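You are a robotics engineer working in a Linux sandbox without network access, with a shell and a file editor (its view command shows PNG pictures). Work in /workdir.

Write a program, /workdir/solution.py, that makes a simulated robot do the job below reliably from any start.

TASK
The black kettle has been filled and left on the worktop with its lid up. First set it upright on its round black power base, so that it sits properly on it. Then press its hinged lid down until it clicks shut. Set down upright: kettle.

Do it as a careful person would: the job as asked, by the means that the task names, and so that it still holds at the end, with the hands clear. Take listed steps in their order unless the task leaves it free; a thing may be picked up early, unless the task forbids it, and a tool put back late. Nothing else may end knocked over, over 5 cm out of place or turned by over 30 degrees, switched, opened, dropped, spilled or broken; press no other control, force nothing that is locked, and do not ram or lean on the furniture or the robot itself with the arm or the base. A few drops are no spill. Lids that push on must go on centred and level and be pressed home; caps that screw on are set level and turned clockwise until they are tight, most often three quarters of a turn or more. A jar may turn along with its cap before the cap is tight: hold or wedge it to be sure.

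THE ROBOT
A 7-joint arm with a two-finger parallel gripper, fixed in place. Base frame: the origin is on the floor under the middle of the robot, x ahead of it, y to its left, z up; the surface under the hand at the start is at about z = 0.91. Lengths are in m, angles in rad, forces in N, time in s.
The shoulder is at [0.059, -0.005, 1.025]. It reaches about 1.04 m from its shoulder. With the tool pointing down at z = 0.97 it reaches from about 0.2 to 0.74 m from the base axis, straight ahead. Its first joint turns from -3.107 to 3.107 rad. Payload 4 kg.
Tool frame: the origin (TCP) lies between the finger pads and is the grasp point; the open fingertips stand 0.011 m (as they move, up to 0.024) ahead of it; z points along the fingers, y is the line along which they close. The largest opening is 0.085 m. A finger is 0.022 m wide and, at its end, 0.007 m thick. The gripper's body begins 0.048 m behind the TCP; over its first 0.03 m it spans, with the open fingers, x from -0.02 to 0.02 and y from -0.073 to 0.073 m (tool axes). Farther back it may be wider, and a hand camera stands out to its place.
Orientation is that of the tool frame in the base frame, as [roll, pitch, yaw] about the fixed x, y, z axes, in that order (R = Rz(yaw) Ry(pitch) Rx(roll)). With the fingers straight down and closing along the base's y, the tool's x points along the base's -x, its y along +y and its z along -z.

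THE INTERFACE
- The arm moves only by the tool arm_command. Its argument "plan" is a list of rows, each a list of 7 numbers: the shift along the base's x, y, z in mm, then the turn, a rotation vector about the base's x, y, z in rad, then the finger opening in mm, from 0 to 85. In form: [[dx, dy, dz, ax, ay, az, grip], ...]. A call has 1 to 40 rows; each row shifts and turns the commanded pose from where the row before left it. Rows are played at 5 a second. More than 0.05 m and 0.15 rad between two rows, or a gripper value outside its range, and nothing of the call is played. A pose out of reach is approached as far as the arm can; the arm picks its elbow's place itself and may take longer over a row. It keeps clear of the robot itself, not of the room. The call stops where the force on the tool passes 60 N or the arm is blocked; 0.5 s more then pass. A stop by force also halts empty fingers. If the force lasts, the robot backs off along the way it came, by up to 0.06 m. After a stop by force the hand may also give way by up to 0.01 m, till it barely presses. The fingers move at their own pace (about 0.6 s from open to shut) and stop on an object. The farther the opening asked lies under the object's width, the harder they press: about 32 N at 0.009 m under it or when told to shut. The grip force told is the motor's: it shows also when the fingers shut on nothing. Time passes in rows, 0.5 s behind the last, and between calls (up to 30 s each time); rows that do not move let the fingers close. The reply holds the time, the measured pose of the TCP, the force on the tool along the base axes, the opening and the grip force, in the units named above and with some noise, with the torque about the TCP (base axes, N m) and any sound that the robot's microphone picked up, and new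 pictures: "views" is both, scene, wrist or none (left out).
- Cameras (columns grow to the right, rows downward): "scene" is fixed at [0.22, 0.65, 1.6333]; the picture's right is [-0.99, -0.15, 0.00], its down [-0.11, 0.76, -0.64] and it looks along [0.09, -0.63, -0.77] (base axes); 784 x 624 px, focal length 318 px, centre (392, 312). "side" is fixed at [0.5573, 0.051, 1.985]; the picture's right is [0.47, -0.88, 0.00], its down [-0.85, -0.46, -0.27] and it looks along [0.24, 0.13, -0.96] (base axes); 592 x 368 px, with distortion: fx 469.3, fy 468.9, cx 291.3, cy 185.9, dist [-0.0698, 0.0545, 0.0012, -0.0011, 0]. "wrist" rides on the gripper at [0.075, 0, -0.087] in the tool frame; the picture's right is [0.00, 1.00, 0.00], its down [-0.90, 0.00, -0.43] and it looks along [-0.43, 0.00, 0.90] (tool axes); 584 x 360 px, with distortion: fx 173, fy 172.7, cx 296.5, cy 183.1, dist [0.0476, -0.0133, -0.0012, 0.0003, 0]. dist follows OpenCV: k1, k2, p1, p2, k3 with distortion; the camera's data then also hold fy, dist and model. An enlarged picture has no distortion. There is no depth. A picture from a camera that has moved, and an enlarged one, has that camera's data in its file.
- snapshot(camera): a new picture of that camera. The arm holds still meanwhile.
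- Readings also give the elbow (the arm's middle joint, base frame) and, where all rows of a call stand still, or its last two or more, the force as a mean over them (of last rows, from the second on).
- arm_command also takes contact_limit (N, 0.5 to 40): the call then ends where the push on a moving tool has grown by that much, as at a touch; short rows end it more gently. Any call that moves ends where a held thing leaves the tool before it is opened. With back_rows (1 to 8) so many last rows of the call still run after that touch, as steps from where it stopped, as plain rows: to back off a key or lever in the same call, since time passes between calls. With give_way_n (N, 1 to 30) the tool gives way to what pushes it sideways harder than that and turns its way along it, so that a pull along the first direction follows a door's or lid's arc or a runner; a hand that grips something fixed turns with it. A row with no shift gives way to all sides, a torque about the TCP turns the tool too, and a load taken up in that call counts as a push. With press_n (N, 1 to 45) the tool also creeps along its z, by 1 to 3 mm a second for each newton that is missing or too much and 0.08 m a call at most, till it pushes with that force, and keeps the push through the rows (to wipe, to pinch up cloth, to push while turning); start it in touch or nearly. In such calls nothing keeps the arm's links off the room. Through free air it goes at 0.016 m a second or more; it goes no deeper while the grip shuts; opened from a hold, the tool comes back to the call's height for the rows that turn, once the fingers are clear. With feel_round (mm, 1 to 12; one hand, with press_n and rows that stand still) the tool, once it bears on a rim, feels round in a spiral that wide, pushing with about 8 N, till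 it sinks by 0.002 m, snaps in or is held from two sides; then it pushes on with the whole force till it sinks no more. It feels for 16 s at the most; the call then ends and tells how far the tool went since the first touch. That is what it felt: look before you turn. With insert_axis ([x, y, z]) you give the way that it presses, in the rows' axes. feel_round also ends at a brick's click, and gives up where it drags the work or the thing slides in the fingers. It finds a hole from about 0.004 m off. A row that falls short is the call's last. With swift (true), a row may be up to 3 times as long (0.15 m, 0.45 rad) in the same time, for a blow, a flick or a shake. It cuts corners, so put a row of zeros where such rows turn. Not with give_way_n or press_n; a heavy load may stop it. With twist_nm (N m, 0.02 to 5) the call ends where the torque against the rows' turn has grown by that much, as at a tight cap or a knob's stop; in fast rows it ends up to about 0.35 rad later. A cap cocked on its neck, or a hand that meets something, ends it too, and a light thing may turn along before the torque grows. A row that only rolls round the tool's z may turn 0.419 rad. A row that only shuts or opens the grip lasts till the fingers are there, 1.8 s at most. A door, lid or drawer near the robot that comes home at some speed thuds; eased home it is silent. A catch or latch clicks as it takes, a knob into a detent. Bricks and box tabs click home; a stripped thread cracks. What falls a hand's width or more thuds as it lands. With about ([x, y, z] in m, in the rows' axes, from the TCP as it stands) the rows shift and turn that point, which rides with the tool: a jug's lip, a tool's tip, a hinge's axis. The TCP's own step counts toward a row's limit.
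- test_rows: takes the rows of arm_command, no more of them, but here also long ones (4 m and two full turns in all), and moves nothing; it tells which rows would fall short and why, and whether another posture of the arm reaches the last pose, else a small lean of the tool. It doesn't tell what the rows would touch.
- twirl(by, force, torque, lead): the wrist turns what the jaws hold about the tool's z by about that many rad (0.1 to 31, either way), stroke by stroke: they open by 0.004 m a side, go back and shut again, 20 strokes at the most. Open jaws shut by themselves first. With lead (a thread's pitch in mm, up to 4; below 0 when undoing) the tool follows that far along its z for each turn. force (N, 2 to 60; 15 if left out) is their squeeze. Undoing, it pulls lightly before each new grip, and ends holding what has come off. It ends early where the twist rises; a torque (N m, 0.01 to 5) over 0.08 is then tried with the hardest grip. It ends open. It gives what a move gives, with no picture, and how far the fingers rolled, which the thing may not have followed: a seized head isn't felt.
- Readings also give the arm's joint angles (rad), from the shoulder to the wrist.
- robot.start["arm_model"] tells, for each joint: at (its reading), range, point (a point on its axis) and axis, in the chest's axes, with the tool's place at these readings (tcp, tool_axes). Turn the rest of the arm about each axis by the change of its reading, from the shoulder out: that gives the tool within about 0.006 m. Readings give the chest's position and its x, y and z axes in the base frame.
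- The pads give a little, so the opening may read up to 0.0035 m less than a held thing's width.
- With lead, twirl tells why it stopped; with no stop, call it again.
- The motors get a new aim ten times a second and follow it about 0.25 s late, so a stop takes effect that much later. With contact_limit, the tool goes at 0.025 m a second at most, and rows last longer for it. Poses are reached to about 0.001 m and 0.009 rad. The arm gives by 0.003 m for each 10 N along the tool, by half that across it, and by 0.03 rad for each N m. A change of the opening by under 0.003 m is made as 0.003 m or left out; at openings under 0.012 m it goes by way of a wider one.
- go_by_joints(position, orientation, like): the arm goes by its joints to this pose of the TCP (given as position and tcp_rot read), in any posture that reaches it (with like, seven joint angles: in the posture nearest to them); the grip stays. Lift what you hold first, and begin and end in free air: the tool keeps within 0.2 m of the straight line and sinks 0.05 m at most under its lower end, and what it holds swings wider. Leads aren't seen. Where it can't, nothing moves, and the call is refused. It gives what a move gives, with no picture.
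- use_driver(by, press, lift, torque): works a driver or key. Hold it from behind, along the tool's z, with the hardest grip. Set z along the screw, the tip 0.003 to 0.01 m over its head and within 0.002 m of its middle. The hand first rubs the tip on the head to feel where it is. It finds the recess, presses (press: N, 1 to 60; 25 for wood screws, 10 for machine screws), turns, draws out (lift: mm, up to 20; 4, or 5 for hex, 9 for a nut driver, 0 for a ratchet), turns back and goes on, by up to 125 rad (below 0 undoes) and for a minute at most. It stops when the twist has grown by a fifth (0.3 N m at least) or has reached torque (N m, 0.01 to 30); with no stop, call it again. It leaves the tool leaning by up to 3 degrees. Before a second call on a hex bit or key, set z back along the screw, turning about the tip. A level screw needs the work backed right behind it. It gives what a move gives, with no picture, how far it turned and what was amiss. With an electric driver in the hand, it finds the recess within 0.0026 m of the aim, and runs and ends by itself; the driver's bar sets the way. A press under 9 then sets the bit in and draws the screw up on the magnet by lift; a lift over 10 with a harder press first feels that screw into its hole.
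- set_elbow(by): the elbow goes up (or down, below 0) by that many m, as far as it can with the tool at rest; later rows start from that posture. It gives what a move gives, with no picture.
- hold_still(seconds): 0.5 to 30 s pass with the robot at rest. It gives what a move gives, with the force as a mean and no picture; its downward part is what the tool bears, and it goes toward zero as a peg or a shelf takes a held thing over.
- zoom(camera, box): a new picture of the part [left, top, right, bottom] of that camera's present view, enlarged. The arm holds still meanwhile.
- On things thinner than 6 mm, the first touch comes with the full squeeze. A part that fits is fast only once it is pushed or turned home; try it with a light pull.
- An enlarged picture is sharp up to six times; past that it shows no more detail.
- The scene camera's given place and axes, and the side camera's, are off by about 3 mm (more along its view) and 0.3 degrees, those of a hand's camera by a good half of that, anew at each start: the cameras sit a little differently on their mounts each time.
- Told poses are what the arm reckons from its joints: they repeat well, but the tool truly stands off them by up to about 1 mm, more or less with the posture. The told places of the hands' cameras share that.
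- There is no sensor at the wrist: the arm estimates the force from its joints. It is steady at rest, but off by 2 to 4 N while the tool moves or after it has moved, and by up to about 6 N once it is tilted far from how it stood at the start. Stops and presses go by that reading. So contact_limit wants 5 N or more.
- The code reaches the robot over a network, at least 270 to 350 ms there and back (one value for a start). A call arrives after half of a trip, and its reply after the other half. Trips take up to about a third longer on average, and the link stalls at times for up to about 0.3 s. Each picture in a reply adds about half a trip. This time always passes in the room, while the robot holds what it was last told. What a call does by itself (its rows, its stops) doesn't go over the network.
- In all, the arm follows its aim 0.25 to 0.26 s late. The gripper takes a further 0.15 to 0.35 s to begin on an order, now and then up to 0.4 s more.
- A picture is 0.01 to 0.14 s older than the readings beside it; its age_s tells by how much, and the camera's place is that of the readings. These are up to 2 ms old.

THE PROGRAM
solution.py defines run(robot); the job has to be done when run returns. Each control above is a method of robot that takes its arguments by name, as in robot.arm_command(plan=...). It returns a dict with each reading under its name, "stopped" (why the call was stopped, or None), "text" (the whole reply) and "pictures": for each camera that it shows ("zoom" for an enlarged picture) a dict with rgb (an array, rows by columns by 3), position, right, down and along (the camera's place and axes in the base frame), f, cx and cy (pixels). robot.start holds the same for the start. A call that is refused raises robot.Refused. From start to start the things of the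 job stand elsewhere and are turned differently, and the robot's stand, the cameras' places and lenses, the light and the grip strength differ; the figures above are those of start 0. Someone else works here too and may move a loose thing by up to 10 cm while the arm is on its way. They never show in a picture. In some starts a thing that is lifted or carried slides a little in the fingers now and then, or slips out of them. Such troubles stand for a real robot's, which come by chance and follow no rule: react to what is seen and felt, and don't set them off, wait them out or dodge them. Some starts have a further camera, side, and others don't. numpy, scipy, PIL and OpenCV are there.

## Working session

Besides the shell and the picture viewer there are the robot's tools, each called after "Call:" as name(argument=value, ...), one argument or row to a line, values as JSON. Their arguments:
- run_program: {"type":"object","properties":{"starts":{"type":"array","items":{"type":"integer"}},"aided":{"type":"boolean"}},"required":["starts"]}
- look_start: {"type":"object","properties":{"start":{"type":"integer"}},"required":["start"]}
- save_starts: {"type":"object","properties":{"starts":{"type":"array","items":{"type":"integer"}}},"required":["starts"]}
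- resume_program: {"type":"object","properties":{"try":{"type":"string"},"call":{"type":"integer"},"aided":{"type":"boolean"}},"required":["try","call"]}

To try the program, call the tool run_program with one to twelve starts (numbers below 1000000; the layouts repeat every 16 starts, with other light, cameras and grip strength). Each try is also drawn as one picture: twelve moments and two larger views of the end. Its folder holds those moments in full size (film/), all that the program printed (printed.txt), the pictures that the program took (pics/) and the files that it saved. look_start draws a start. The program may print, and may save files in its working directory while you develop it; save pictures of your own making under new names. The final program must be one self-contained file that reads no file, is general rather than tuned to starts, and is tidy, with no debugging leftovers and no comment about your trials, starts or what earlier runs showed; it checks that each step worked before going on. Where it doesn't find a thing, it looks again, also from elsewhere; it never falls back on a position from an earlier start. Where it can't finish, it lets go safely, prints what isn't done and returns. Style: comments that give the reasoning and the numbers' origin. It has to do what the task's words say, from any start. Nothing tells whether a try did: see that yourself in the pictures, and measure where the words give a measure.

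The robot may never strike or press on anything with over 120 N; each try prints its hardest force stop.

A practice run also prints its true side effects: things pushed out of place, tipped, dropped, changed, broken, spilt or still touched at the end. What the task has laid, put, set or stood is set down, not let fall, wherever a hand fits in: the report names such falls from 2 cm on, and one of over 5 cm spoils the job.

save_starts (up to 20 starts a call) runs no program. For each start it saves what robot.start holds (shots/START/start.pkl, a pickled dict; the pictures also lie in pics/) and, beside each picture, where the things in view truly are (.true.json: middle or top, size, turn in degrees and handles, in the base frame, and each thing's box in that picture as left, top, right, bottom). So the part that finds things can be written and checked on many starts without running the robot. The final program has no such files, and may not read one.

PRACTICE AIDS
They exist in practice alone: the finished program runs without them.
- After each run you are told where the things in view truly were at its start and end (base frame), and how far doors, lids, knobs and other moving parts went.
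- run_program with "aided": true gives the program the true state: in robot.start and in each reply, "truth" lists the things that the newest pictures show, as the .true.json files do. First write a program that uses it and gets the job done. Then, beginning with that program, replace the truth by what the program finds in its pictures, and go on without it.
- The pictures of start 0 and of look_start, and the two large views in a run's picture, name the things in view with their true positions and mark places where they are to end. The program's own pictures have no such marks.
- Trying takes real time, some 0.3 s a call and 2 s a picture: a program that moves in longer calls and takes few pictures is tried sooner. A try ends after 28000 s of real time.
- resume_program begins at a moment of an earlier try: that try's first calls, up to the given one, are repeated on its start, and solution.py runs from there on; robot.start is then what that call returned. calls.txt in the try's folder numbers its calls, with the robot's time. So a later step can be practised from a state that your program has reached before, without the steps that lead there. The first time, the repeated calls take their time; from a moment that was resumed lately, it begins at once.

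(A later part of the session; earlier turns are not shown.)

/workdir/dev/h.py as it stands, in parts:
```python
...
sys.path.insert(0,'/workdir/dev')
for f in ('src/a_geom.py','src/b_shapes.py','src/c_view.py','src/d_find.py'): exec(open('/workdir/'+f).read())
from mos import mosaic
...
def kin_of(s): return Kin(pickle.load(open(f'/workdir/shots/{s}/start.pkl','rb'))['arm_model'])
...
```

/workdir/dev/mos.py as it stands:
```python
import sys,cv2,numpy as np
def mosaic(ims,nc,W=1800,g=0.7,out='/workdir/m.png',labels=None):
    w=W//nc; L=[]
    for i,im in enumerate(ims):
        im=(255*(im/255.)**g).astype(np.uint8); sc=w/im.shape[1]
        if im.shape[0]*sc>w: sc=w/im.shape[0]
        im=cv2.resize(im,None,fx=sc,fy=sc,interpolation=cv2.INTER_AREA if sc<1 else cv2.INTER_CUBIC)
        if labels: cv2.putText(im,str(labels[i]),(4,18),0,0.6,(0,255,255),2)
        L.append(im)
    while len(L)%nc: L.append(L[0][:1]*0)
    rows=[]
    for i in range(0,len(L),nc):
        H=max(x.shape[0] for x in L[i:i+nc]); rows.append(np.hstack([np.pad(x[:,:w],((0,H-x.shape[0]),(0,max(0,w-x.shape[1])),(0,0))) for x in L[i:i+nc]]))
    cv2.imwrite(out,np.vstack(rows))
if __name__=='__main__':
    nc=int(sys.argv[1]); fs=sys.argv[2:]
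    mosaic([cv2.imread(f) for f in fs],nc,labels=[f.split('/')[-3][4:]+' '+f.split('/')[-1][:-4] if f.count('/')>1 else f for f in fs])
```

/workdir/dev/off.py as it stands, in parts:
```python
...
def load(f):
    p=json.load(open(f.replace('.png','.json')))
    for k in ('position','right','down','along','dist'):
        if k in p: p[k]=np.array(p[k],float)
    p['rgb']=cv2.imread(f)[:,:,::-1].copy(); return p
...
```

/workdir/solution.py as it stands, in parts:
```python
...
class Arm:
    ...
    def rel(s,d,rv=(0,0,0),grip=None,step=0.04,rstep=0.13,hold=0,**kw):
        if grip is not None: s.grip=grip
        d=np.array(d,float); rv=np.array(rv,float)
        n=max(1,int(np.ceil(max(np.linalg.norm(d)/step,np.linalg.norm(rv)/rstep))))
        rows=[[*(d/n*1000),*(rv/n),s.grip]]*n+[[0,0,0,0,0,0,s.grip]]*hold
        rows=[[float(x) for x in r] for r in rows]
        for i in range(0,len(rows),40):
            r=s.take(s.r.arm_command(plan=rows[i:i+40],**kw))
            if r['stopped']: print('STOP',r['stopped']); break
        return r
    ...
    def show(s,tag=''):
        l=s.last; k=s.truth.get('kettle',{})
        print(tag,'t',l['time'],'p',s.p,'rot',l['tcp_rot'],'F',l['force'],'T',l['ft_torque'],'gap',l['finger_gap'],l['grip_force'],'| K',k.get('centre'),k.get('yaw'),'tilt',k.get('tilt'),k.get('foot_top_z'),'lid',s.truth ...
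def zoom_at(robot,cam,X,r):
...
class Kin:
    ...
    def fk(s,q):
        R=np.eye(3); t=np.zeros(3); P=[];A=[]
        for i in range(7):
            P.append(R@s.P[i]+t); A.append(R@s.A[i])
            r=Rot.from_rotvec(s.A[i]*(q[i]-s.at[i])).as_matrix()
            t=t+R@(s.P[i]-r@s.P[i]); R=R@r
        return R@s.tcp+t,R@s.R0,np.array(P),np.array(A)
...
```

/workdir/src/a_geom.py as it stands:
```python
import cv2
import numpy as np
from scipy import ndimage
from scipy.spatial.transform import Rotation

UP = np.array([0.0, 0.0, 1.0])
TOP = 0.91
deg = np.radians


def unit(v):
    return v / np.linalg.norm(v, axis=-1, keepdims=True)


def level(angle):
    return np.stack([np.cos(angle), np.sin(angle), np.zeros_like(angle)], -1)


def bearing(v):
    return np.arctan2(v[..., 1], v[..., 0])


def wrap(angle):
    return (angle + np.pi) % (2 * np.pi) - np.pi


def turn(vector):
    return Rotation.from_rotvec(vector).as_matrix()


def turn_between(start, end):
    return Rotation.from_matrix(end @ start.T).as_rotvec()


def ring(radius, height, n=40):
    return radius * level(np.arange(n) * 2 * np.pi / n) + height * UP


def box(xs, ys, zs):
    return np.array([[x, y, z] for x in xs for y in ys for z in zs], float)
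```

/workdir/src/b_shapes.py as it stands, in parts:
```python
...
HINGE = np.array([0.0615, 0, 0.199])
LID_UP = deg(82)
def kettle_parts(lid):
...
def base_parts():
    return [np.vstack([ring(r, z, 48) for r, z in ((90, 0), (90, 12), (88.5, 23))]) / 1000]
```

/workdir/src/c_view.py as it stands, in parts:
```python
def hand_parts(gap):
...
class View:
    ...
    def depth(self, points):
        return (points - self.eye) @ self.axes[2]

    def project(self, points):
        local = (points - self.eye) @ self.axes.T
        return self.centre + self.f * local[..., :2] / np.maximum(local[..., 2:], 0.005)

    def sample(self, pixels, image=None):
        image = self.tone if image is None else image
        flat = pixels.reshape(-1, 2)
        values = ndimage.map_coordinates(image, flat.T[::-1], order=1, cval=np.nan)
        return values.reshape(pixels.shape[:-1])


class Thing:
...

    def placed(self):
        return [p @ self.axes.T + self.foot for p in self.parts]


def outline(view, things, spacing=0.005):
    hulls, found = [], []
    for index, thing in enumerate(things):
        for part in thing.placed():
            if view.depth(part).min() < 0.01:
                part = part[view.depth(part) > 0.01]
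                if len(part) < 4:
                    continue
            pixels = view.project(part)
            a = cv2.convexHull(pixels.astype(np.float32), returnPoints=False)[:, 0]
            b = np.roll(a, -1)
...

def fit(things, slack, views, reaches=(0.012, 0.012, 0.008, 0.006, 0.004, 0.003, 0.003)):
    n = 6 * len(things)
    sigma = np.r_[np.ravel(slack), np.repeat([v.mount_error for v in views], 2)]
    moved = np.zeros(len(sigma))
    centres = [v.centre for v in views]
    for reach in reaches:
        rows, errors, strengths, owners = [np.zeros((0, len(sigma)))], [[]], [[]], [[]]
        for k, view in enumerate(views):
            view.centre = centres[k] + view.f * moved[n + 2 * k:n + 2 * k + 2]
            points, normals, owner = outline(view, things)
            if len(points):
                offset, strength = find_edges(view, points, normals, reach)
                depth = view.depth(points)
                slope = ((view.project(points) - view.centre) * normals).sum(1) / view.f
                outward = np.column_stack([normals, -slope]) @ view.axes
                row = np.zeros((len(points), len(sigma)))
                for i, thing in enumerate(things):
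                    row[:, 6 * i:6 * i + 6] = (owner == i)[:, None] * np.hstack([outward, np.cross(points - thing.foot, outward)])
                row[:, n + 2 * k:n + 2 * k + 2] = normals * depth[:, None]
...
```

View /workdir/m.png

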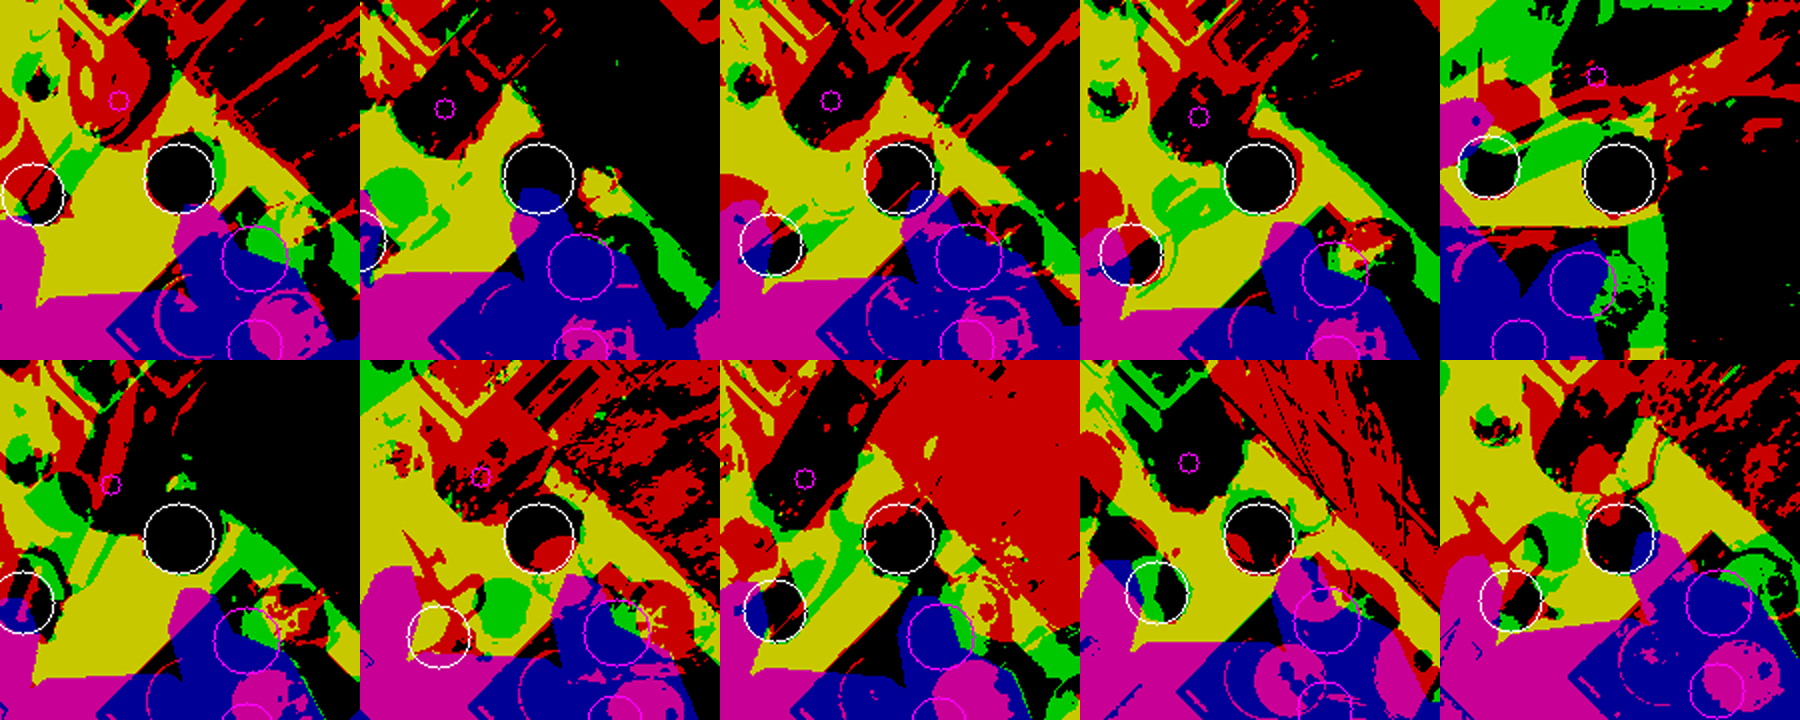

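```bash
cd /workdir; cat > src/e_arm.py <<'E'


def aim(azimuth, pitch, roll=0.0):
    forward = level(azimuth) * np.cos(pitch) - UP * np.sin(pitch)
    across = level(azimuth - np.pi / 2)
    return np.column_stack([np.cross(across, forward), across, forward]) @ turn(roll * UP)


class Arm:
    def __init__(self, robot):
        self.robot, self.reading, self.grip, self.clicked = robot, robot.start, 85, False
        model = robot.start['arm_model']
        shoulder, elbow, wrist = np.array(model['point'])[[1, 3, 5]]
        self.shoulder = shoulder + robot.start['chest position']
        self.upper, self.fore, self.hand = map(np.linalg.norm, (elbow - shoulder, wrist - elbow, model['tcp'] - wrist))
        self.cameras = {name: View(robot.start['pictures'][name], 0, []) for name in ('wrist', 'scene')}
        self.eye = (self.cameras['wrist'].eye - self.tcp) @ self.axes
        self.eye_axes = self.cameras['wrist'].axes @ self.axes

    @property
    def tcp(self):
        return np.array(self.reading['position'])

    @property
    def axes(self):
        return Rotation.from_euler('xyz', self.reading['tcp_rot']).as_matrix()

    @property
    def force(self):
        return np.array(self.reading['force'])

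    def call(self, control, **arguments):
        reply = getattr(self.robot, control)(**arguments)
        self.reading = {**self.reading, **reply}
        self.clicked |= any(line.startswith('heard') and 'click' in line for line in reply['text'].splitlines())
        return reply

    def posture(self, tcp, axes):
        reach = tcp - self.hand * axes[:, 2] - self.shoulder
        length = np.linalg.norm(reach)
        if not 0.29 < length < self.upper + self.fore - 0.008:
            return None
        elbow = np.arccos((length ** 2 - self.upper ** 2 - self.fore ** 2) / (2 * self.upper * self.fore))
        lean = np.arccos(reach[2] / length) - np.arcsin(self.fore * np.sin(elbow) / length)
        rest = turn([0, -lean - elbow, 0]) @ turn(-bearing(reach) * UP) @ axes @ turn(np.pi * UP)
        wrists = [(np.arctan2(-s * rest[1, 2], s * rest[0, 2]), s * np.arccos(np.clip(rest[2, 2], -1, 1)),
                   np.arctan2(-s * rest[2, 1], -s * rest[2, 0])) for s in (1, -1)]
        wrist = min(wrists, key=lambda w: w[0] ** 2 + w[2] ** 2)
        return np.r_[bearing(reach), lean, 0, elbow, wrist] if abs(wrist[1]) < 1.7 else None

    def reaches(self, poses):
        return all(self.posture(*pose) is not None for pose in poses)

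    def move(self, *poses, speed=0.15, grip=None, rest=1, **guard):
        self.grip = self.grip if grip is None else grip
        rows, (tcp, axes) = [], (self.tcp, self.axes)
        for next_tcp, next_axes in poses:
            shift, spin = next_tcp - tcp, turn_between(axes, next_axes)
            count = int(max(np.linalg.norm(shift), np.linalg.norm(spin) / 4) / (speed / 5)) + 1
            rows += [[*(1000 * shift / count).tolist(), *(spin / count).tolist(), self.grip]] * count
            tcp, axes = next_tcp, next_axes
        rows += [[0, 0, 0, 0, 0, 0, self.grip]] * rest
        return not any(self.call('arm_command', plan=rows[i:i + 40], **guard)['stopped'] for i in range(0, len(rows), 40))

    def shift(self, by, **how):
        return self.move((self.tcp + by, self.axes), **how)

    def set_grip(self, opening):
        self.move(grip=opening, rest=6)

    def swing(self, tcp, axes):
        like = self.posture(tcp, axes)
        if like is None:
            return False
        self.call('go_by_joints', position=tcp.tolist(), like=like.tolist(),
                  orientation=Rotation.from_matrix(axes).as_euler('xyz').tolist())
        return np.linalg.norm(self.tcp - tcp) < 0.02

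    def view(self, camera, around=None, radius=0.0):
        lens = self.cameras[camera]
        if camera == 'wrist':
            lens.eye, lens.axes = self.tcp + self.axes @ self.eye, self.eye_axes @ self.axes.T
        if around is None:
            picture = self.call('snapshot', camera=camera)['pictures'][camera]
        else:
            size = lens.rgb.shape[1::-1]
            pixels = lens.project(around + radius * BALL)
            low, high = np.clip(pixels.min(0), 0, size), np.clip(pixels.max(0), 0, size)
            if (high - low).min() < 20:
                return []
            picture = self.call('zoom', camera=camera, box=[int(x) for x in (*low, *high)])['pictures']['zoom']
        parts = [part @ self.axes.T + self.tcp for part in hand_parts(self.reading['finger_gap'])]
        if camera == 'wrist':
            return [View(picture, 0.005, parts[:5])]
        joints = [self.tcp - self.hand * self.axes[:, 2], np.array(self.reading['elbow']), self.shoulder]
        parts += [np.vstack([a + 0.065 * BALL, b + 0.065 * BALL]) for a, b in zip(joints, joints[1:])]
        return [View(picture, 0.007, parts)]

    def views(self, around=None, radius=0.0):
        return self.view('wrist', around, radius) + self.view('scene', around, radius)
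E
cat >> src/a_geom.py <<'E'


BALL = np.vstack([ring(np.cos(e), np.sin(e), 8) for e in (-1.2, -0.6, 0, 0.6, 1.2)])
E
python3 - <<'E'
import re
s=open('/workdir/src/c_view.py').read()
s=s.replace('''    def placed(self):
        return [p @ self.axes.T + self.foot for p in self.parts]
''','''    def placed(self):
        return [p @ self.axes.T + self.foot for p in self.parts]

    @property
    def yaw(self):
        return bearing(self.axes[:, 0])

    @property
    def tilt(self):
        return np.arccos(min(1.0, self.axes[2, 2]))

    def pose(self, local):
        return self.foot + self.axes @ local[0], self.axes @ local[1]
''')
open('/workdir/src/c_view.py','w').write(s)
E
cat > src/d_find.py <<'E'


STANDING = (0.05, 0.05, 1e-4, 1e-4, 1e-4, 0.5)
LYING = (0.05, 0.05, 1e-4, 1e-4, 1e-4, 1e-4)
LOOSE = (0.02, 0.02, 0.005, 0.05, 0.05, 0.2)


def kettle_at(foot, yaw, lid=LID_UP):
    return Thing(kettle_parts(lid), foot, turn(yaw * UP))


def contrast(view, inside, outside):
    rise = view.sample(view.project(outside)) - view.sample(view.project(inside))
    return np.nan_to_num(np.clip(rise, -0.3, 0.4)) * (view.depth(inside) > 0.02)


def plane(middle, half):
    span = np.arange(-half, half + 0.005, 0.01)
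    return middle + np.stack(np.meshgrid(span, span, [0.0], indexing='ij'), -1)[:, :, 0]


def likely_places(views, profile, grid, count):
    angle, radius, height = np.array(profile, float).T
    score = 0
    for view in views:
        places = grid[..., None, :]
        outward = level(bearing(view.eye - places) + deg(angle))
        edge = places + radius[:, None] * outward + height[:, None] * UP
        sight = unit(view.eye - edge)
        across = 0.011 * unit(outward - sight * (outward * sight).sum(-1, keepdims=True))
        score = score + contrast(view, edge - across, edge + across).mean(-1)
    peaks = np.argwhere(score == ndimage.maximum_filter(score, 7))
    return grid[tuple(peaks[np.argsort(-score[tuple(peaks.T)])[:count]].T)]


def search_base(views, grid, others=()):
    profile = [(a, 0.09, 0.023 * (abs(a) > 90)) for a in range(-180, 180, 15)]
    found = [Thing(base_parts(), place, np.eye(3)) for place in likely_places(views, profile, grid, 5)]
    for base in found:
        fit([base], [LYING], views, others)
    return max(found, key=lambda base: base.support)


def search_kettle(views, grid, lid, others=()):
    profile = [(a, 0.079 - 0.1 * z, z) for a in (-90, 90) for z in np.linspace(0.02, 0.18, 7)]
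    profile += [(a, 0.078, 0) for a in range(-60, 61, 20)] + [(a, 0.06, 0.196) for a in range(120, 241, 30)]
    shifts = box(*[np.linspace(-0.015, 0.015, 7)] * 2, [0])
    found = []
    for place in likely_places(views, profile, grid, 3):
        tried = []
        for yaw in deg(np.arange(0, 360, 10)):
            kettle, score = kettle_at(place, yaw, lid), np.zeros(len(shifts))
            for view in views:
                points, normals, _ = outline(view, [kettle], 0.01)
                moved, across = points + shifts[:, None], 0.006 * normals @ view.axes[:2]
                score += contrast(view, moved - across, moved + across).sum(1) / (len(points) + 10)
            kettle.foot += shifts[score.argmax()]
            tried.append((score.max(), kettle))
        found.append(max(tried, key=lambda pair: pair[0])[1])
        fit(found[-1:], [STANDING], views, others)
    return max(found, key=lambda kettle: kettle.support)


class Worktop:
    def __init__(self, views, base, kettle):
        grid = plane(base.foot, 0.6)
        self.corner = grid[0, 0]
        away = np.linalg.norm(grid - base.foot, axis=-1)
        votes = np.zeros(away.shape)
        for view in views:
            pixels = view.project(grid)
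            red, green, blue = (view.sample(pixels, view.log[..., k]) for k in range(3))
            covered = np.zeros(view.tone.shape, np.uint8)
            for part in kettle.placed():
                cv2.fillConvexPoly(covered, cv2.convexHull(view.project(part).astype(np.int32)), 1)
            seen = np.isfinite(red) & (view.depth(grid) > 0.05) & (view.sample(pixels, covered.astype(np.float32)) == 0)
            look = np.stack([red, red - green, green - blue], -1)
            usual = look[seen & (away > 0.1) & (away < 0.25)]
            if len(usual) > 200:
                for k in (0, 1):
                    usual = usual[usual[:, k] >= np.median(usual[:, k])]
                off = look - np.median(usual, 0)
                votes += seen * np.where((off[..., 0] > -0.55) & (off[..., 2] - off[..., 1] < 0.13), 1, -1)
        free = (votes > 0) | (away < 0.1) | (np.linalg.norm((grid - kettle.foot)[..., :2], axis=-1) < 0.14)
        free = ndimage.median_filter(free, 5)
        self.room = 0.01 * (ndimage.distance_transform_edt(free) - ndimage.distance_transform_edt(~free))

    def clearance(self, points):
        cells = (points - self.corner)[..., :2] / 0.01
        return ndimage.map_coordinates(self.room, np.moveaxis(cells, -1, 0), order=1, mode='nearest')
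E
python3 - <<'E'
s=open('/workdir/src/c_view.py').read()
s=s.replace("def fit(things, slack, views, reaches=(0.012, 0.012, 0.008, 0.006, 0.004, 0.003, 0.003)):","def fit(things, slack, views, others=(), reaches=(0.012, 0.012, 0.008, 0.006, 0.004, 0.003, 0.003)):")
s=s.replace("""            points, normals, owner = outline(view, things)
""","""            points, normals, owner = outline(view, [*things, *others])
            points, normals, owner = (a[owner < len(things)] for a in (points, normals, owner))
""")
open('/workdir/src/c_view.py','w').write(s)
E
cat > src/f_job.py <<'E'


HIGH = 1.28
RIM, SEAT = 0.023, 0.017
GRIP_POINT = np.array([0.1255, 0, 0.10])
LIFT = (GRIP_POINT + 0.003 * aim(deg(-90), deg(30))[:, 2], aim(deg(-90), deg(30), deg(-35)))
LIFT_ENTRY = (LIFT[0], aim(deg(-90), deg(30), deg(-15)))


class Unfinished(Exception):
    pass


def backed(pose, by=0.09):
    return pose[0] - by * level(bearing(pose[1][:, 2])), pose[1]


def raised(pose):
    return np.r_[pose[0][:2], HIGH], pose[1]


def upright(foot, yaw):
    return Thing([], foot, turn(yaw * UP))


def apart(a, b):
    return np.linalg.norm((a - b)[:2])


class Job:
    def __init__(self, robot):
        self.arm = Arm(robot)
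        self.kettle = self.base = self.worktop = self.hold = None
        self.lid = LID_UP
        self.todo = ['set the kettle on its base', 'press the lid shut']

    def log(self, *a):
        pass

    def rise(self):
        arm = self.arm
        if arm.tcp[2] < HIGH - 0.02 and not arm.move(raised((arm.tcp, arm.axes))):
            raise Unfinished('the way up is blocked')

    def overlook(self, target, aside=0.0):
        arm = self.arm
        self.rise()
        distance = np.linalg.norm(target[:2])
        tcp = max(0.42, distance - 0.3) * level(bearing(target) + aside) + HIGH * UP
        sight = target - tcp - 0.1 * UP
        pitch = np.clip(np.arctan2(-sight[2], np.linalg.norm(sight[:2]) + 0.05) - deg(15), deg(25), deg(50))
        if not arm.swing(tcp, aim(bearing(sight), pitch)):
            raise Unfinished('the arm cannot get to where it would look from')

    def survey(self):
        arm = self.arm
        arm.shift(-0.07 * level(bearing(arm.tcp)) + (HIGH - arm.tcp[2]) * UP)
        grid = plane(np.array([0.3, 0, TOP]), 0.9)
        views = []
        for direction in deg([-10, -55, 35, -100, 80]):
            self.overlook(0.75 * level(direction) + TOP * UP)
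            views = views[:-1] + arm.views()
            self.kettle, self.base = search_kettle(views, grid, self.lid), search_base(views, grid)
            self.log('survey')
            if min(self.kettle.support, self.base.support) > 0.25:
                return
        raise Unfinished('the kettle or its base is nowhere in sight')

    def find_kettle(self):
        for aside in (0, 0.35, -0.35):
            middle = self.kettle.foot + 0.13 * UP
            self.overlook(middle, aside)
            views = self.arm.views(middle, 0.3)
            found = [search_kettle(views, plane(np.r_[middle[:2], TOP], 0.15), lid) for lid in (LID_UP, 0.0)]
            kettle = max(found, key=lambda k: k.support)
            self.log('find kettle', [k.support for k in found])
            if kettle.support > 0.35:
                self.kettle, self.lid = kettle, LID_UP if kettle is found[0] else 0.0
                self.log('kettle')
                return
        raise Unfinished('the kettle cannot be made out')

    def find_base(self):
        for aside in (0, -0.3, 0.3):
            self.overlook(self.base.foot, aside)
            wide = self.arm.views()
            base = search_base(wide, plane(self.base.foot, 0.15), [self.kettle])
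            views = self.arm.views(base.foot, 0.14)
            fit([base], [LYING], views, [self.kettle])
            if base.support > 0.3:
                self.base = base
                self.worktop = Worktop(wide + wide[:1], base, self.kettle)
                self.log('base')
                return
        raise Unfinished('the base cannot be made out')

    def liftable(self, kettle):
        grasp = kettle.pose(LIFT)
        return self.arm.reaches([grasp, backed(grasp)])

    def approach(self, grasp, opening):
        arm, kettle = self.arm, self.kettle
        ready = backed(kettle.pose(grasp))
        self.rise()
        way = [(ready[0] + height * UP - back * level(bearing(ready[0])), ready[1])
               for back in (0, 0.03, 0.06, 0.09) for height in [HIGH - ready[0][2]]]
        above = next((pose for pose in way if arm.reaches([pose])), None)
        if above is None or not arm.swing(*above):
            raise Unfinished('the arm cannot get above the handle')
        if not arm.move(((above[0] + ready[0]) / 2, ready[1]), ready, grip=opening):
            arm.move(above)
            return False
        before = kettle.foot
        fit([kettle], [STANDING if kettle.tilt < 0.01 else LOOSE], arm.views(kettle.foot + 0.13 * UP, 0.2))
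        self.log('ready')
        if kettle.support > 0.3 and apart(before, kettle.foot) < 0.015:
            if arm.move(backed(kettle.pose(grasp), 0.05), rest=0) and arm.move(kettle.pose(grasp), contact_limit=8):
                return True
            arm.move(ready)
        else:
            kettle.foot = before
        arm.move(above)
        return False

    def withdraw(self):
        arm = self.arm
        arm.move(backed((arm.tcp, arm.axes)), speed=0.06)
        tcp, axes = raised((arm.tcp, arm.axes))
        arm.move((tcp - max(0.0, np.linalg.norm(tcp[:2]) - 0.62) * level(bearing(tcp)), axes))

    def plan_swivel(self):
        kettle = self.kettle
        pivot = kettle.foot - 0.02 * level(kettle.yaw)
        start = (kettle.yaw - bearing(kettle.foot)) % (2 * np.pi)

        def swung(angle):
            return upright(pivot + 0.02 * level(kettle.yaw + angle), kettle.yaw + angle)

        angles = np.arange(0, 2 * np.pi, deg(5)) - start
        good = angles[[self.liftable(swung(a)) for a in angles]]
        if not len(good):
            raise Unfinished('the kettle stands out of reach')
        goal = np.clip(0, good.min() + deg(20), good.max() - deg(20)) if np.ptp(good) > deg(40) else good.mean()
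        steps = np.linspace(0, goal, int(abs(goal) / deg(8)) + 2)
        best = (np.inf, None, None)
        for side in deg(np.arange(-90, 101, 10)):
            for pitch in deg([25, 40, 50]):
                axes = aim(np.pi + side, pitch)
                grasp, poses, last = (GRIP_POINT - 0.006 * axes[:, 2], axes), [], None
                for angle in steps:
                    pose = swung(angle).pose(grasp)
                    joints = self.arm.posture(*pose)
                    if joints is None or not self.arm.reaches([backed(pose)]) or last is not None and abs(joints - last).max() > 0.6:
                        break
                    poses.append(pose)
                    last = joints
                if len(poses) > 1:
                    askew = max(abs(wrap(bearing(p[1][:, 2]) - bearing(kettle.foot))) for p in poses)
                    cost = 3 * abs(goal - steps[len(poses) - 1]) + askew + 2 * max(0, abs(side) - deg(70)) + abs(pitch - deg(40))
                    best = min(best, (cost, grasp, steps[1:len(poses)]), key=lambda plan: plan[0])
        if best[1] is None:
            raise Unfinished('the handle points where the arm cannot reach it')
        return best[1:]

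    def swivel(self):
        arm = self.arm
        grasp, steps = self.plan_swivel()
        self.log('swivel', np.degrees(steps[-1]), np.degrees(wrap(bearing(grasp[1][:, 2]) - np.pi)), np.degrees(np.arcsin(-grasp[1][2, 2])))
        if not self.approach(grasp, 42):
            return
        arm.set_grip(0)
        if 0.017 < arm.reading['finger_gap'] < 0.028:
            kettle = self.kettle
            pivot = kettle.foot - 0.02 * level(kettle.yaw)
            way = [upright(pivot + 0.02 * level(kettle.yaw + a), kettle.yaw + a) for a in steps]
            arm.move(*[k.pose(grasp) for k in way], speed=0.1)
            kettle.foot, kettle.axes = way[-1].foot, way[-1].axes
        self.log('swivelled')
        arm.set_grip(42)
        self.withdraw()

    def plan_route(self):
        kettle, base = self.kettle, self.base
        rim = np.vstack([ring(0.078, 0, 16), 0.125 * level(deg([-60.0])), [(0.137, 0, 0), (0.16, -0.02, 0), (0.18, 0.06, 0), (0.16, 0.12, 0)]])
        best = (np.inf, None, None)
        for entry in bearing(base.foot) + np.pi + deg(np.arange(-80, 41, 5)):
            gate = base.foot + 0.19 * level(entry)
            for yaw in bearing(base.foot) + deg(np.arange(80, 151, 5)):
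                way = self.leg(kettle.foot, kettle.yaw, gate, yaw) + self.leg(gate, yaw, base.foot, yaw)
                if self.liftable(way[-1]):
                    room = self.worktop.clearance(np.array([k.foot + rim @ k.axes.T for k in way]))
                    near = np.array([apart(k.foot, base.foot) < 0.3 for k in way])
                    cost = (np.clip(0.04 - room[near], 0, 0.08) ** 2).sum() / near.sum() + 1e-3 * (yaw - bearing(base.foot) - deg(115)) ** 2
                    best = min(best, (cost, gate, yaw), key=lambda plan: plan[0])
        if best[1] is None:
            raise Unfinished('the base stands out of reach')
        return best[1:]

    @staticmethod
    def leg(foot, yaw, to_foot, to_yaw):
        spin = (to_yaw - bearing(to_foot)) % (2 * np.pi) - (yaw - bearing(foot)) % (2 * np.pi) + bearing(to_foot) - bearing(foot)
        return [upright(foot + s * (to_foot - foot), yaw + s * spin) for s in np.linspace(0, 1, 7)[1:]]

    def follow(self):
        kettle, arm = self.kettle, self.arm
        kettle.axes = arm.axes @ self.hold[1].T
        kettle.foot = arm.tcp - kettle.axes @ self.hold[0]

    def check_hold(self):
        kettle, arm = self.kettle, self.arm
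        self.follow()
        if self.tare - arm.force[2] < 6 or arm.reading['finger_gap'] < 0.03:
            return False
        fit([kettle], [(0.004, 0.004, 0.004, 0.05, 0.05, 0.05)], arm.views(kettle.foot + 0.14 * UP, 0.21), [self.base])
        self.hold = (arm.tcp - kettle.foot) @ kettle.axes, kettle.axes.T @ arm.axes
        self.log('hold')
        return True

    def carry(self, way, speed):
        return self.arm.move(*[k.pose(self.hold) for k in way], speed=speed, rest=3)

    def place(self):
        arm, kettle, base = self.arm, self.kettle, self.base
        gate, yaw = self.plan_route()
        self.log('route', np.degrees(bearing(gate - base.foot)), np.degrees(yaw))
        if not self.approach(LIFT_ENTRY, 47):
            return
        arm.move(kettle.pose(LIFT), grip=49, rest=3, speed=0.1)
        self.tare = arm.force[2]
        self.log('at')
        arm.set_grip(39)
        self.hold = LIFT
        arm.shift(0.013 * UP, speed=0.02, rest=3)
        low, high = 0.013 * UP, (RIM + CLEAR) * UP
        if self.check_hold():
            self.carry(self.leg(kettle.foot, kettle.yaw, gate + low, yaw), 0.1)
            self.carry([upright(gate + high, yaw)], 0.05)
            if self.check_hold():
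                self.carry([upright(gate + high, yaw), upright(base.foot + high, yaw)], 0.05)
                if self.check_hold():
                    self.carry([upright(base.foot + high, yaw)], 0.05)
                    self.log('over')
        self.put_down()

    def put_down(self):
        arm = self.arm
        arm.shift(-0.045 * UP, speed=0.01, contact_limit=9)
        self.follow()
        self.log('down')
        self.hold = None
        arm.set_grip(49)
        arm.move(self.kettle.pose(LIFT_ENTRY), speed=0.1, grip=47)
        self.log('open')
        self.withdraw()

    def seated(self):
        kettle, base = self.kettle, self.base
        self.overlook(kettle.foot + 0.12 * UP)
        views = self.arm.views(kettle.foot + 0.13 * UP, 0.21)
        fit([kettle, base], [LOOSE, LYING], views)
        self.log('seated?')
        return apart(kettle.foot, base.foot) < 0.01 and kettle.tilt < deg(1.5)

    def shut_lid(self):
        arm, kettle = self.arm, self.kettle
        arm.clicked = False
        axes = aim(deg(-90), deg(20))

        def behind_lid(angle, off):
            tip = HINGE + turn([0, angle, 0]) @ (-0.08, 0.025, off)
            return kettle.pose((tip - 0.024 * axes[:, 2], axes))

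        start = behind_lid(LID_UP, 0.045)
        arm.move(backed(start, 0.12), grip=0)
        arm.move(start, speed=0.1)
        arm.move(*[behind_lid(deg(a), 0.022) for a in (82, 70, 60, 50, 40, 30)], speed=0.03, contact_limit=10)
        self.log('pushed')
        axes = aim(deg(-90), deg(25))
        knob = kettle.pose((np.array([-0.013, -0.002, 0.228]) - 0.024 * axes[:, 2] + 0.011 * axes[:, 0], axes))
        arm.move((knob[0] + 0.015 * UP, knob[1]), speed=0.05, rest=3)
        rest = arm.force[2]
        arm.shift(-0.03 * UP, speed=0.01, contact_limit=6)
        while not arm.clicked and arm.force[2] - rest < 46 and arm.tcp[2] > knob[0][2] - 0.02:
            self.log('press')
            arm.move((arm.tcp * 0, arm.axes), rest=0) if 0 else arm.call('arm_command', plan=[[0, 0, -1.0, 0, 0, 0, 0]] * 2 + [[0] * 7] * 2)
        self.log('pressed', arm.clicked)
        arm.shift(0.035 * UP, speed=0.05)
        arm.move(backed((arm.tcp, arm.axes), 0.2))


CLEAR = 0.006


def run(robot):
    job = Job(robot)
    try:
        job.survey()
        for attempt in range(6):
            job.find_kettle()
            if not job.liftable(job.kettle):
                job.swivel()
                continue
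            job.find_base()
            job.place()
            if job.seated():
                break
            return
        job.shut_lid()
    except (Unfinished, robot.Refused) as why:
        print('Not done:', why)
E
cat > dev/hook.py <<'E'


# ---- development only ----
import pickle as _pk
np.set_printoptions(precision=1, suppress=True, linewidth=200)
_T = {}
_call, _view = Arm.call, Arm.view
_SAVED = []
def _c(self, control, **kw):
    r = _call(self, control, **kw)
    for t in r.get('truth') or []: _T.setdefault(t['name'], {}).update(t)
    if r.get('stopped'): print('   STOP', r['stopped'][:90])
    for l in r['text'].splitlines():
        if l.startswith('heard'): print('   ', l, r.get('time'))
    if control in ('zoom', 'snapshot'):
        _SAVED.append(dict(cam=kw['camera'], pic=r['pictures'].get('zoom') or r['pictures'][kw['camera']], p=self.tcp, R=self.axes, gap=self.reading['finger_gap'], elbow=self.reading['elbow'], time=self.reading['time'], truth=_pk.loads(_pk.dumps(_T))))
    return r
Arm.call = _c
def _true_kettle():
    k = _T['kettle']; l = _T['kettle lid']; c = np.array(k['centre'])
    R = Rotation.align_vectors([np.array(k['handles'][0]) - c, np.array(l['pivot']) - c, np.array(l['axis']) * 0.1], [[0.094, 0, 0.015], [0.030, 0, 0.101], [0, 0.1, 0]])[0].as_matrix()
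    return c - R @ [0.0315, 0, 0.098], R
def _lean(R):
    y = bearing(R[:, 0]); return np.degrees([R[:, 2] @ level(y), R[:, 2] @ level(y + np.pi / 2)])
def _log(self, tag, *a):
    arm = self.arm; k, b = self.kettle, self.base; r = arm.reading
    s = '%5.1f %-9s %s' % (r['time'], tag, ' '.join(str(np.round(x, 2).tolist()) for x in a))
    if not a:
        s += 'K %s y%.0f ln%s s%.2f B s%.2f k-b%s' % ((k.foot * 1000).round().astype(int), np.degrees(k.yaw), _lean(k.axes), k.support, b.support, ((k.foot - b.foot) * 1000).round().astype(int))
        if 'kettle' in _T and 'kettle base' in _T:
            c, R = _true_kettle(); B = np.r_[_T['kettle base']['top'][:2], TOP]
            s += ' | eK%s ey%.1f eB%s T k-b%s ln%s by%.0f lid%.0f' % (((k.foot - c) * 1000).round().astype(int), np.degrees(wrap(k.yaw - bearing(R[:, 0]))), ((b.foot - B)[:2] * 1000).round().astype(int), ((c - B) * 1000).round().astype(int), _lean(R), _T['kettle base']['yaw'], _T['kettle lid']['now'])
        s += ' | F%s g%.1f/%.0f' % (np.round(r['force']).astype(int), r['finger_gap'] * 1000, r['grip_force'])
        if tag in ('ready', 'over', 'swivelled', 'pushed'): s += ' q%s' % np.array(r['joint angles'])
    if _SAVED: _SAVED[-1].setdefault('tag', tag)
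    print(s)
Job.log = _log
_run = run
def run(robot):
    try: _run(robot)
    finally: _pk.dump(_SAVED, open('data.pkl', 'wb'))
E
cat > dev/build.sh <<'E'
cd /workdir; cat src/[a-f]_*.py dev/hook.py $1 > solution.py; python3 -c "import solution"
E
sh dev/build.sh; sed -i "s#'src/d_find.py')#'src/d_find.py','src/e_arm.py','src/f_job.py')#; /^BALL=/d" dev/h.py
cat > dev/t7.py <<'E'
from h import *
class Fake:
    start=pickle.load(open('/workdir/shots/0/start.pkl','rb'))
job=Job(Fake); K=kin_of(0); rng=np.random.default_rng(0)
for i in range(5):
    p=np.array([0.6,0.1,1.1])+rng.normal(size=3)*0.05; R=aim(rng.normal()*0.8,0.5,-0.6); q=job.arm.posture(p,R); pp,RR,_,_=K.fk(q); print(q,(pp-p)*1000,np.degrees(turn_between(R,RR)))
for d in (0.5,0.55,0.6,0.7,0.8,0.85,0.9):
    L=[a for a in range(0,360,5) if job.liftable(upright(np.array([d,0,TOP]),deg(a)))]; s=''
    for a in (0,10,20,35,200,230,260,290,320,340,350):
        job.kettle=upright(np.array([d,0,TOP]),deg(a))
        if job.liftable(job.kettle): s+=f' {a}:L'; continue
        try: g,st=job.plan_swivel(); s+=' %d:%d(%d,%d)'%(a,np.degrees(st[-1]),round(np.degrees(wrap(bearing(g[1][:,2])-np.pi))),round(np.degrees(np.arcsin(-g[1][2,2]))))
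        except Unfinished: s+=f' {a}:X'
    print(d,L[0],L[-1],len(L)*5-5==L[-1]-L[0],s)
E
time python3 dev/t7.py
```

```text
[ 0.268  0.045  0.     2.077 -1.305 -0.168  1.812] [0.685 6.457 0.341] [0.005 0.005 0.002]
[-0.197  0.088  0.     1.911  1.876 -0.849 -0.821] [ 0.693  6.296 -0.445] [ 0.001 -0.    -0.008]
[ 0.141  0.047  0.     2.334 -0.302 -0.322  0.836] [0.685 6.798 0.104] [ 0.002  0.007 -0.003]
[ 0.89   0.279  0.     2.177  1.304  1.133 -1.772] [-0.296  5.891 -0.299] [-0.002 -0.005 -0.005]
[-0.325  0.2    0.     1.935  1.834 -0.985 -0.593] [ 0.766  6.324 -0.406] [ 0.     0.    -0.008]
0.5 15 175 False  0:35(100,40) 10:25(90,40) 20:L 35:L 200:-37(-70,50) 230:-38(30,50) 260:-46(-10,50) 290:-53(-40,50) 320:-68(-60,50) 340:-70(-80,50) 350:-78(-90,50)
0.55 20 175 False  0:40(100,50) 10:30(100,40) 20:L 35:L 200:-44(-60,50) 230:-45(30,50) 260:-46(-10,50) 290:-53(-40,50) 320:-62(-70,50) 340:-77(-90,50) 350:-85(-90,50)
0.6 20 175 False  0:X 10:30(100,40) 20:L 35:L 200:-44(-50,50) 230:-67(-70,50) 260:-52(-10,50) 290:-63(-40,50) 320:-70(-70,50) 340:-77(-90,50) 350:X
0.7 30 170 True  0:X 10:X 20:30(100,40) 35:L 200:-49(-30,50) 230:-59(20,50) 260:-82(-80,50) 290:-103(-90,50) 320:-133(-90,50) 340:X 350:X
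0.8 45 170 True  0:X 10:X 20:X 35:7(100,25) 200:-49(20,50) 230:-80(-30,50) 260:-110(-40,50) 290:-116(-70,50) 320:-15(-90,25) 340:X 350:X
0.85 55 165 True  0:X 10:X 20:X 35:X 200:-54(10,50) 230:-85(-10,50) 260:-102(-40,50) 290:-93(-90,50) 320:X 340:X 350:X
0.9 65 165 True  0:X 10:X 20:X 35:X 200:-54(10,50) 230:-85(-10,50) 260:-92(-50,50) 290:-91(-90,40) 320:X 340:X 350:X
real	0m1.317s
user	0m1.473s
sys	0m0.048s
```

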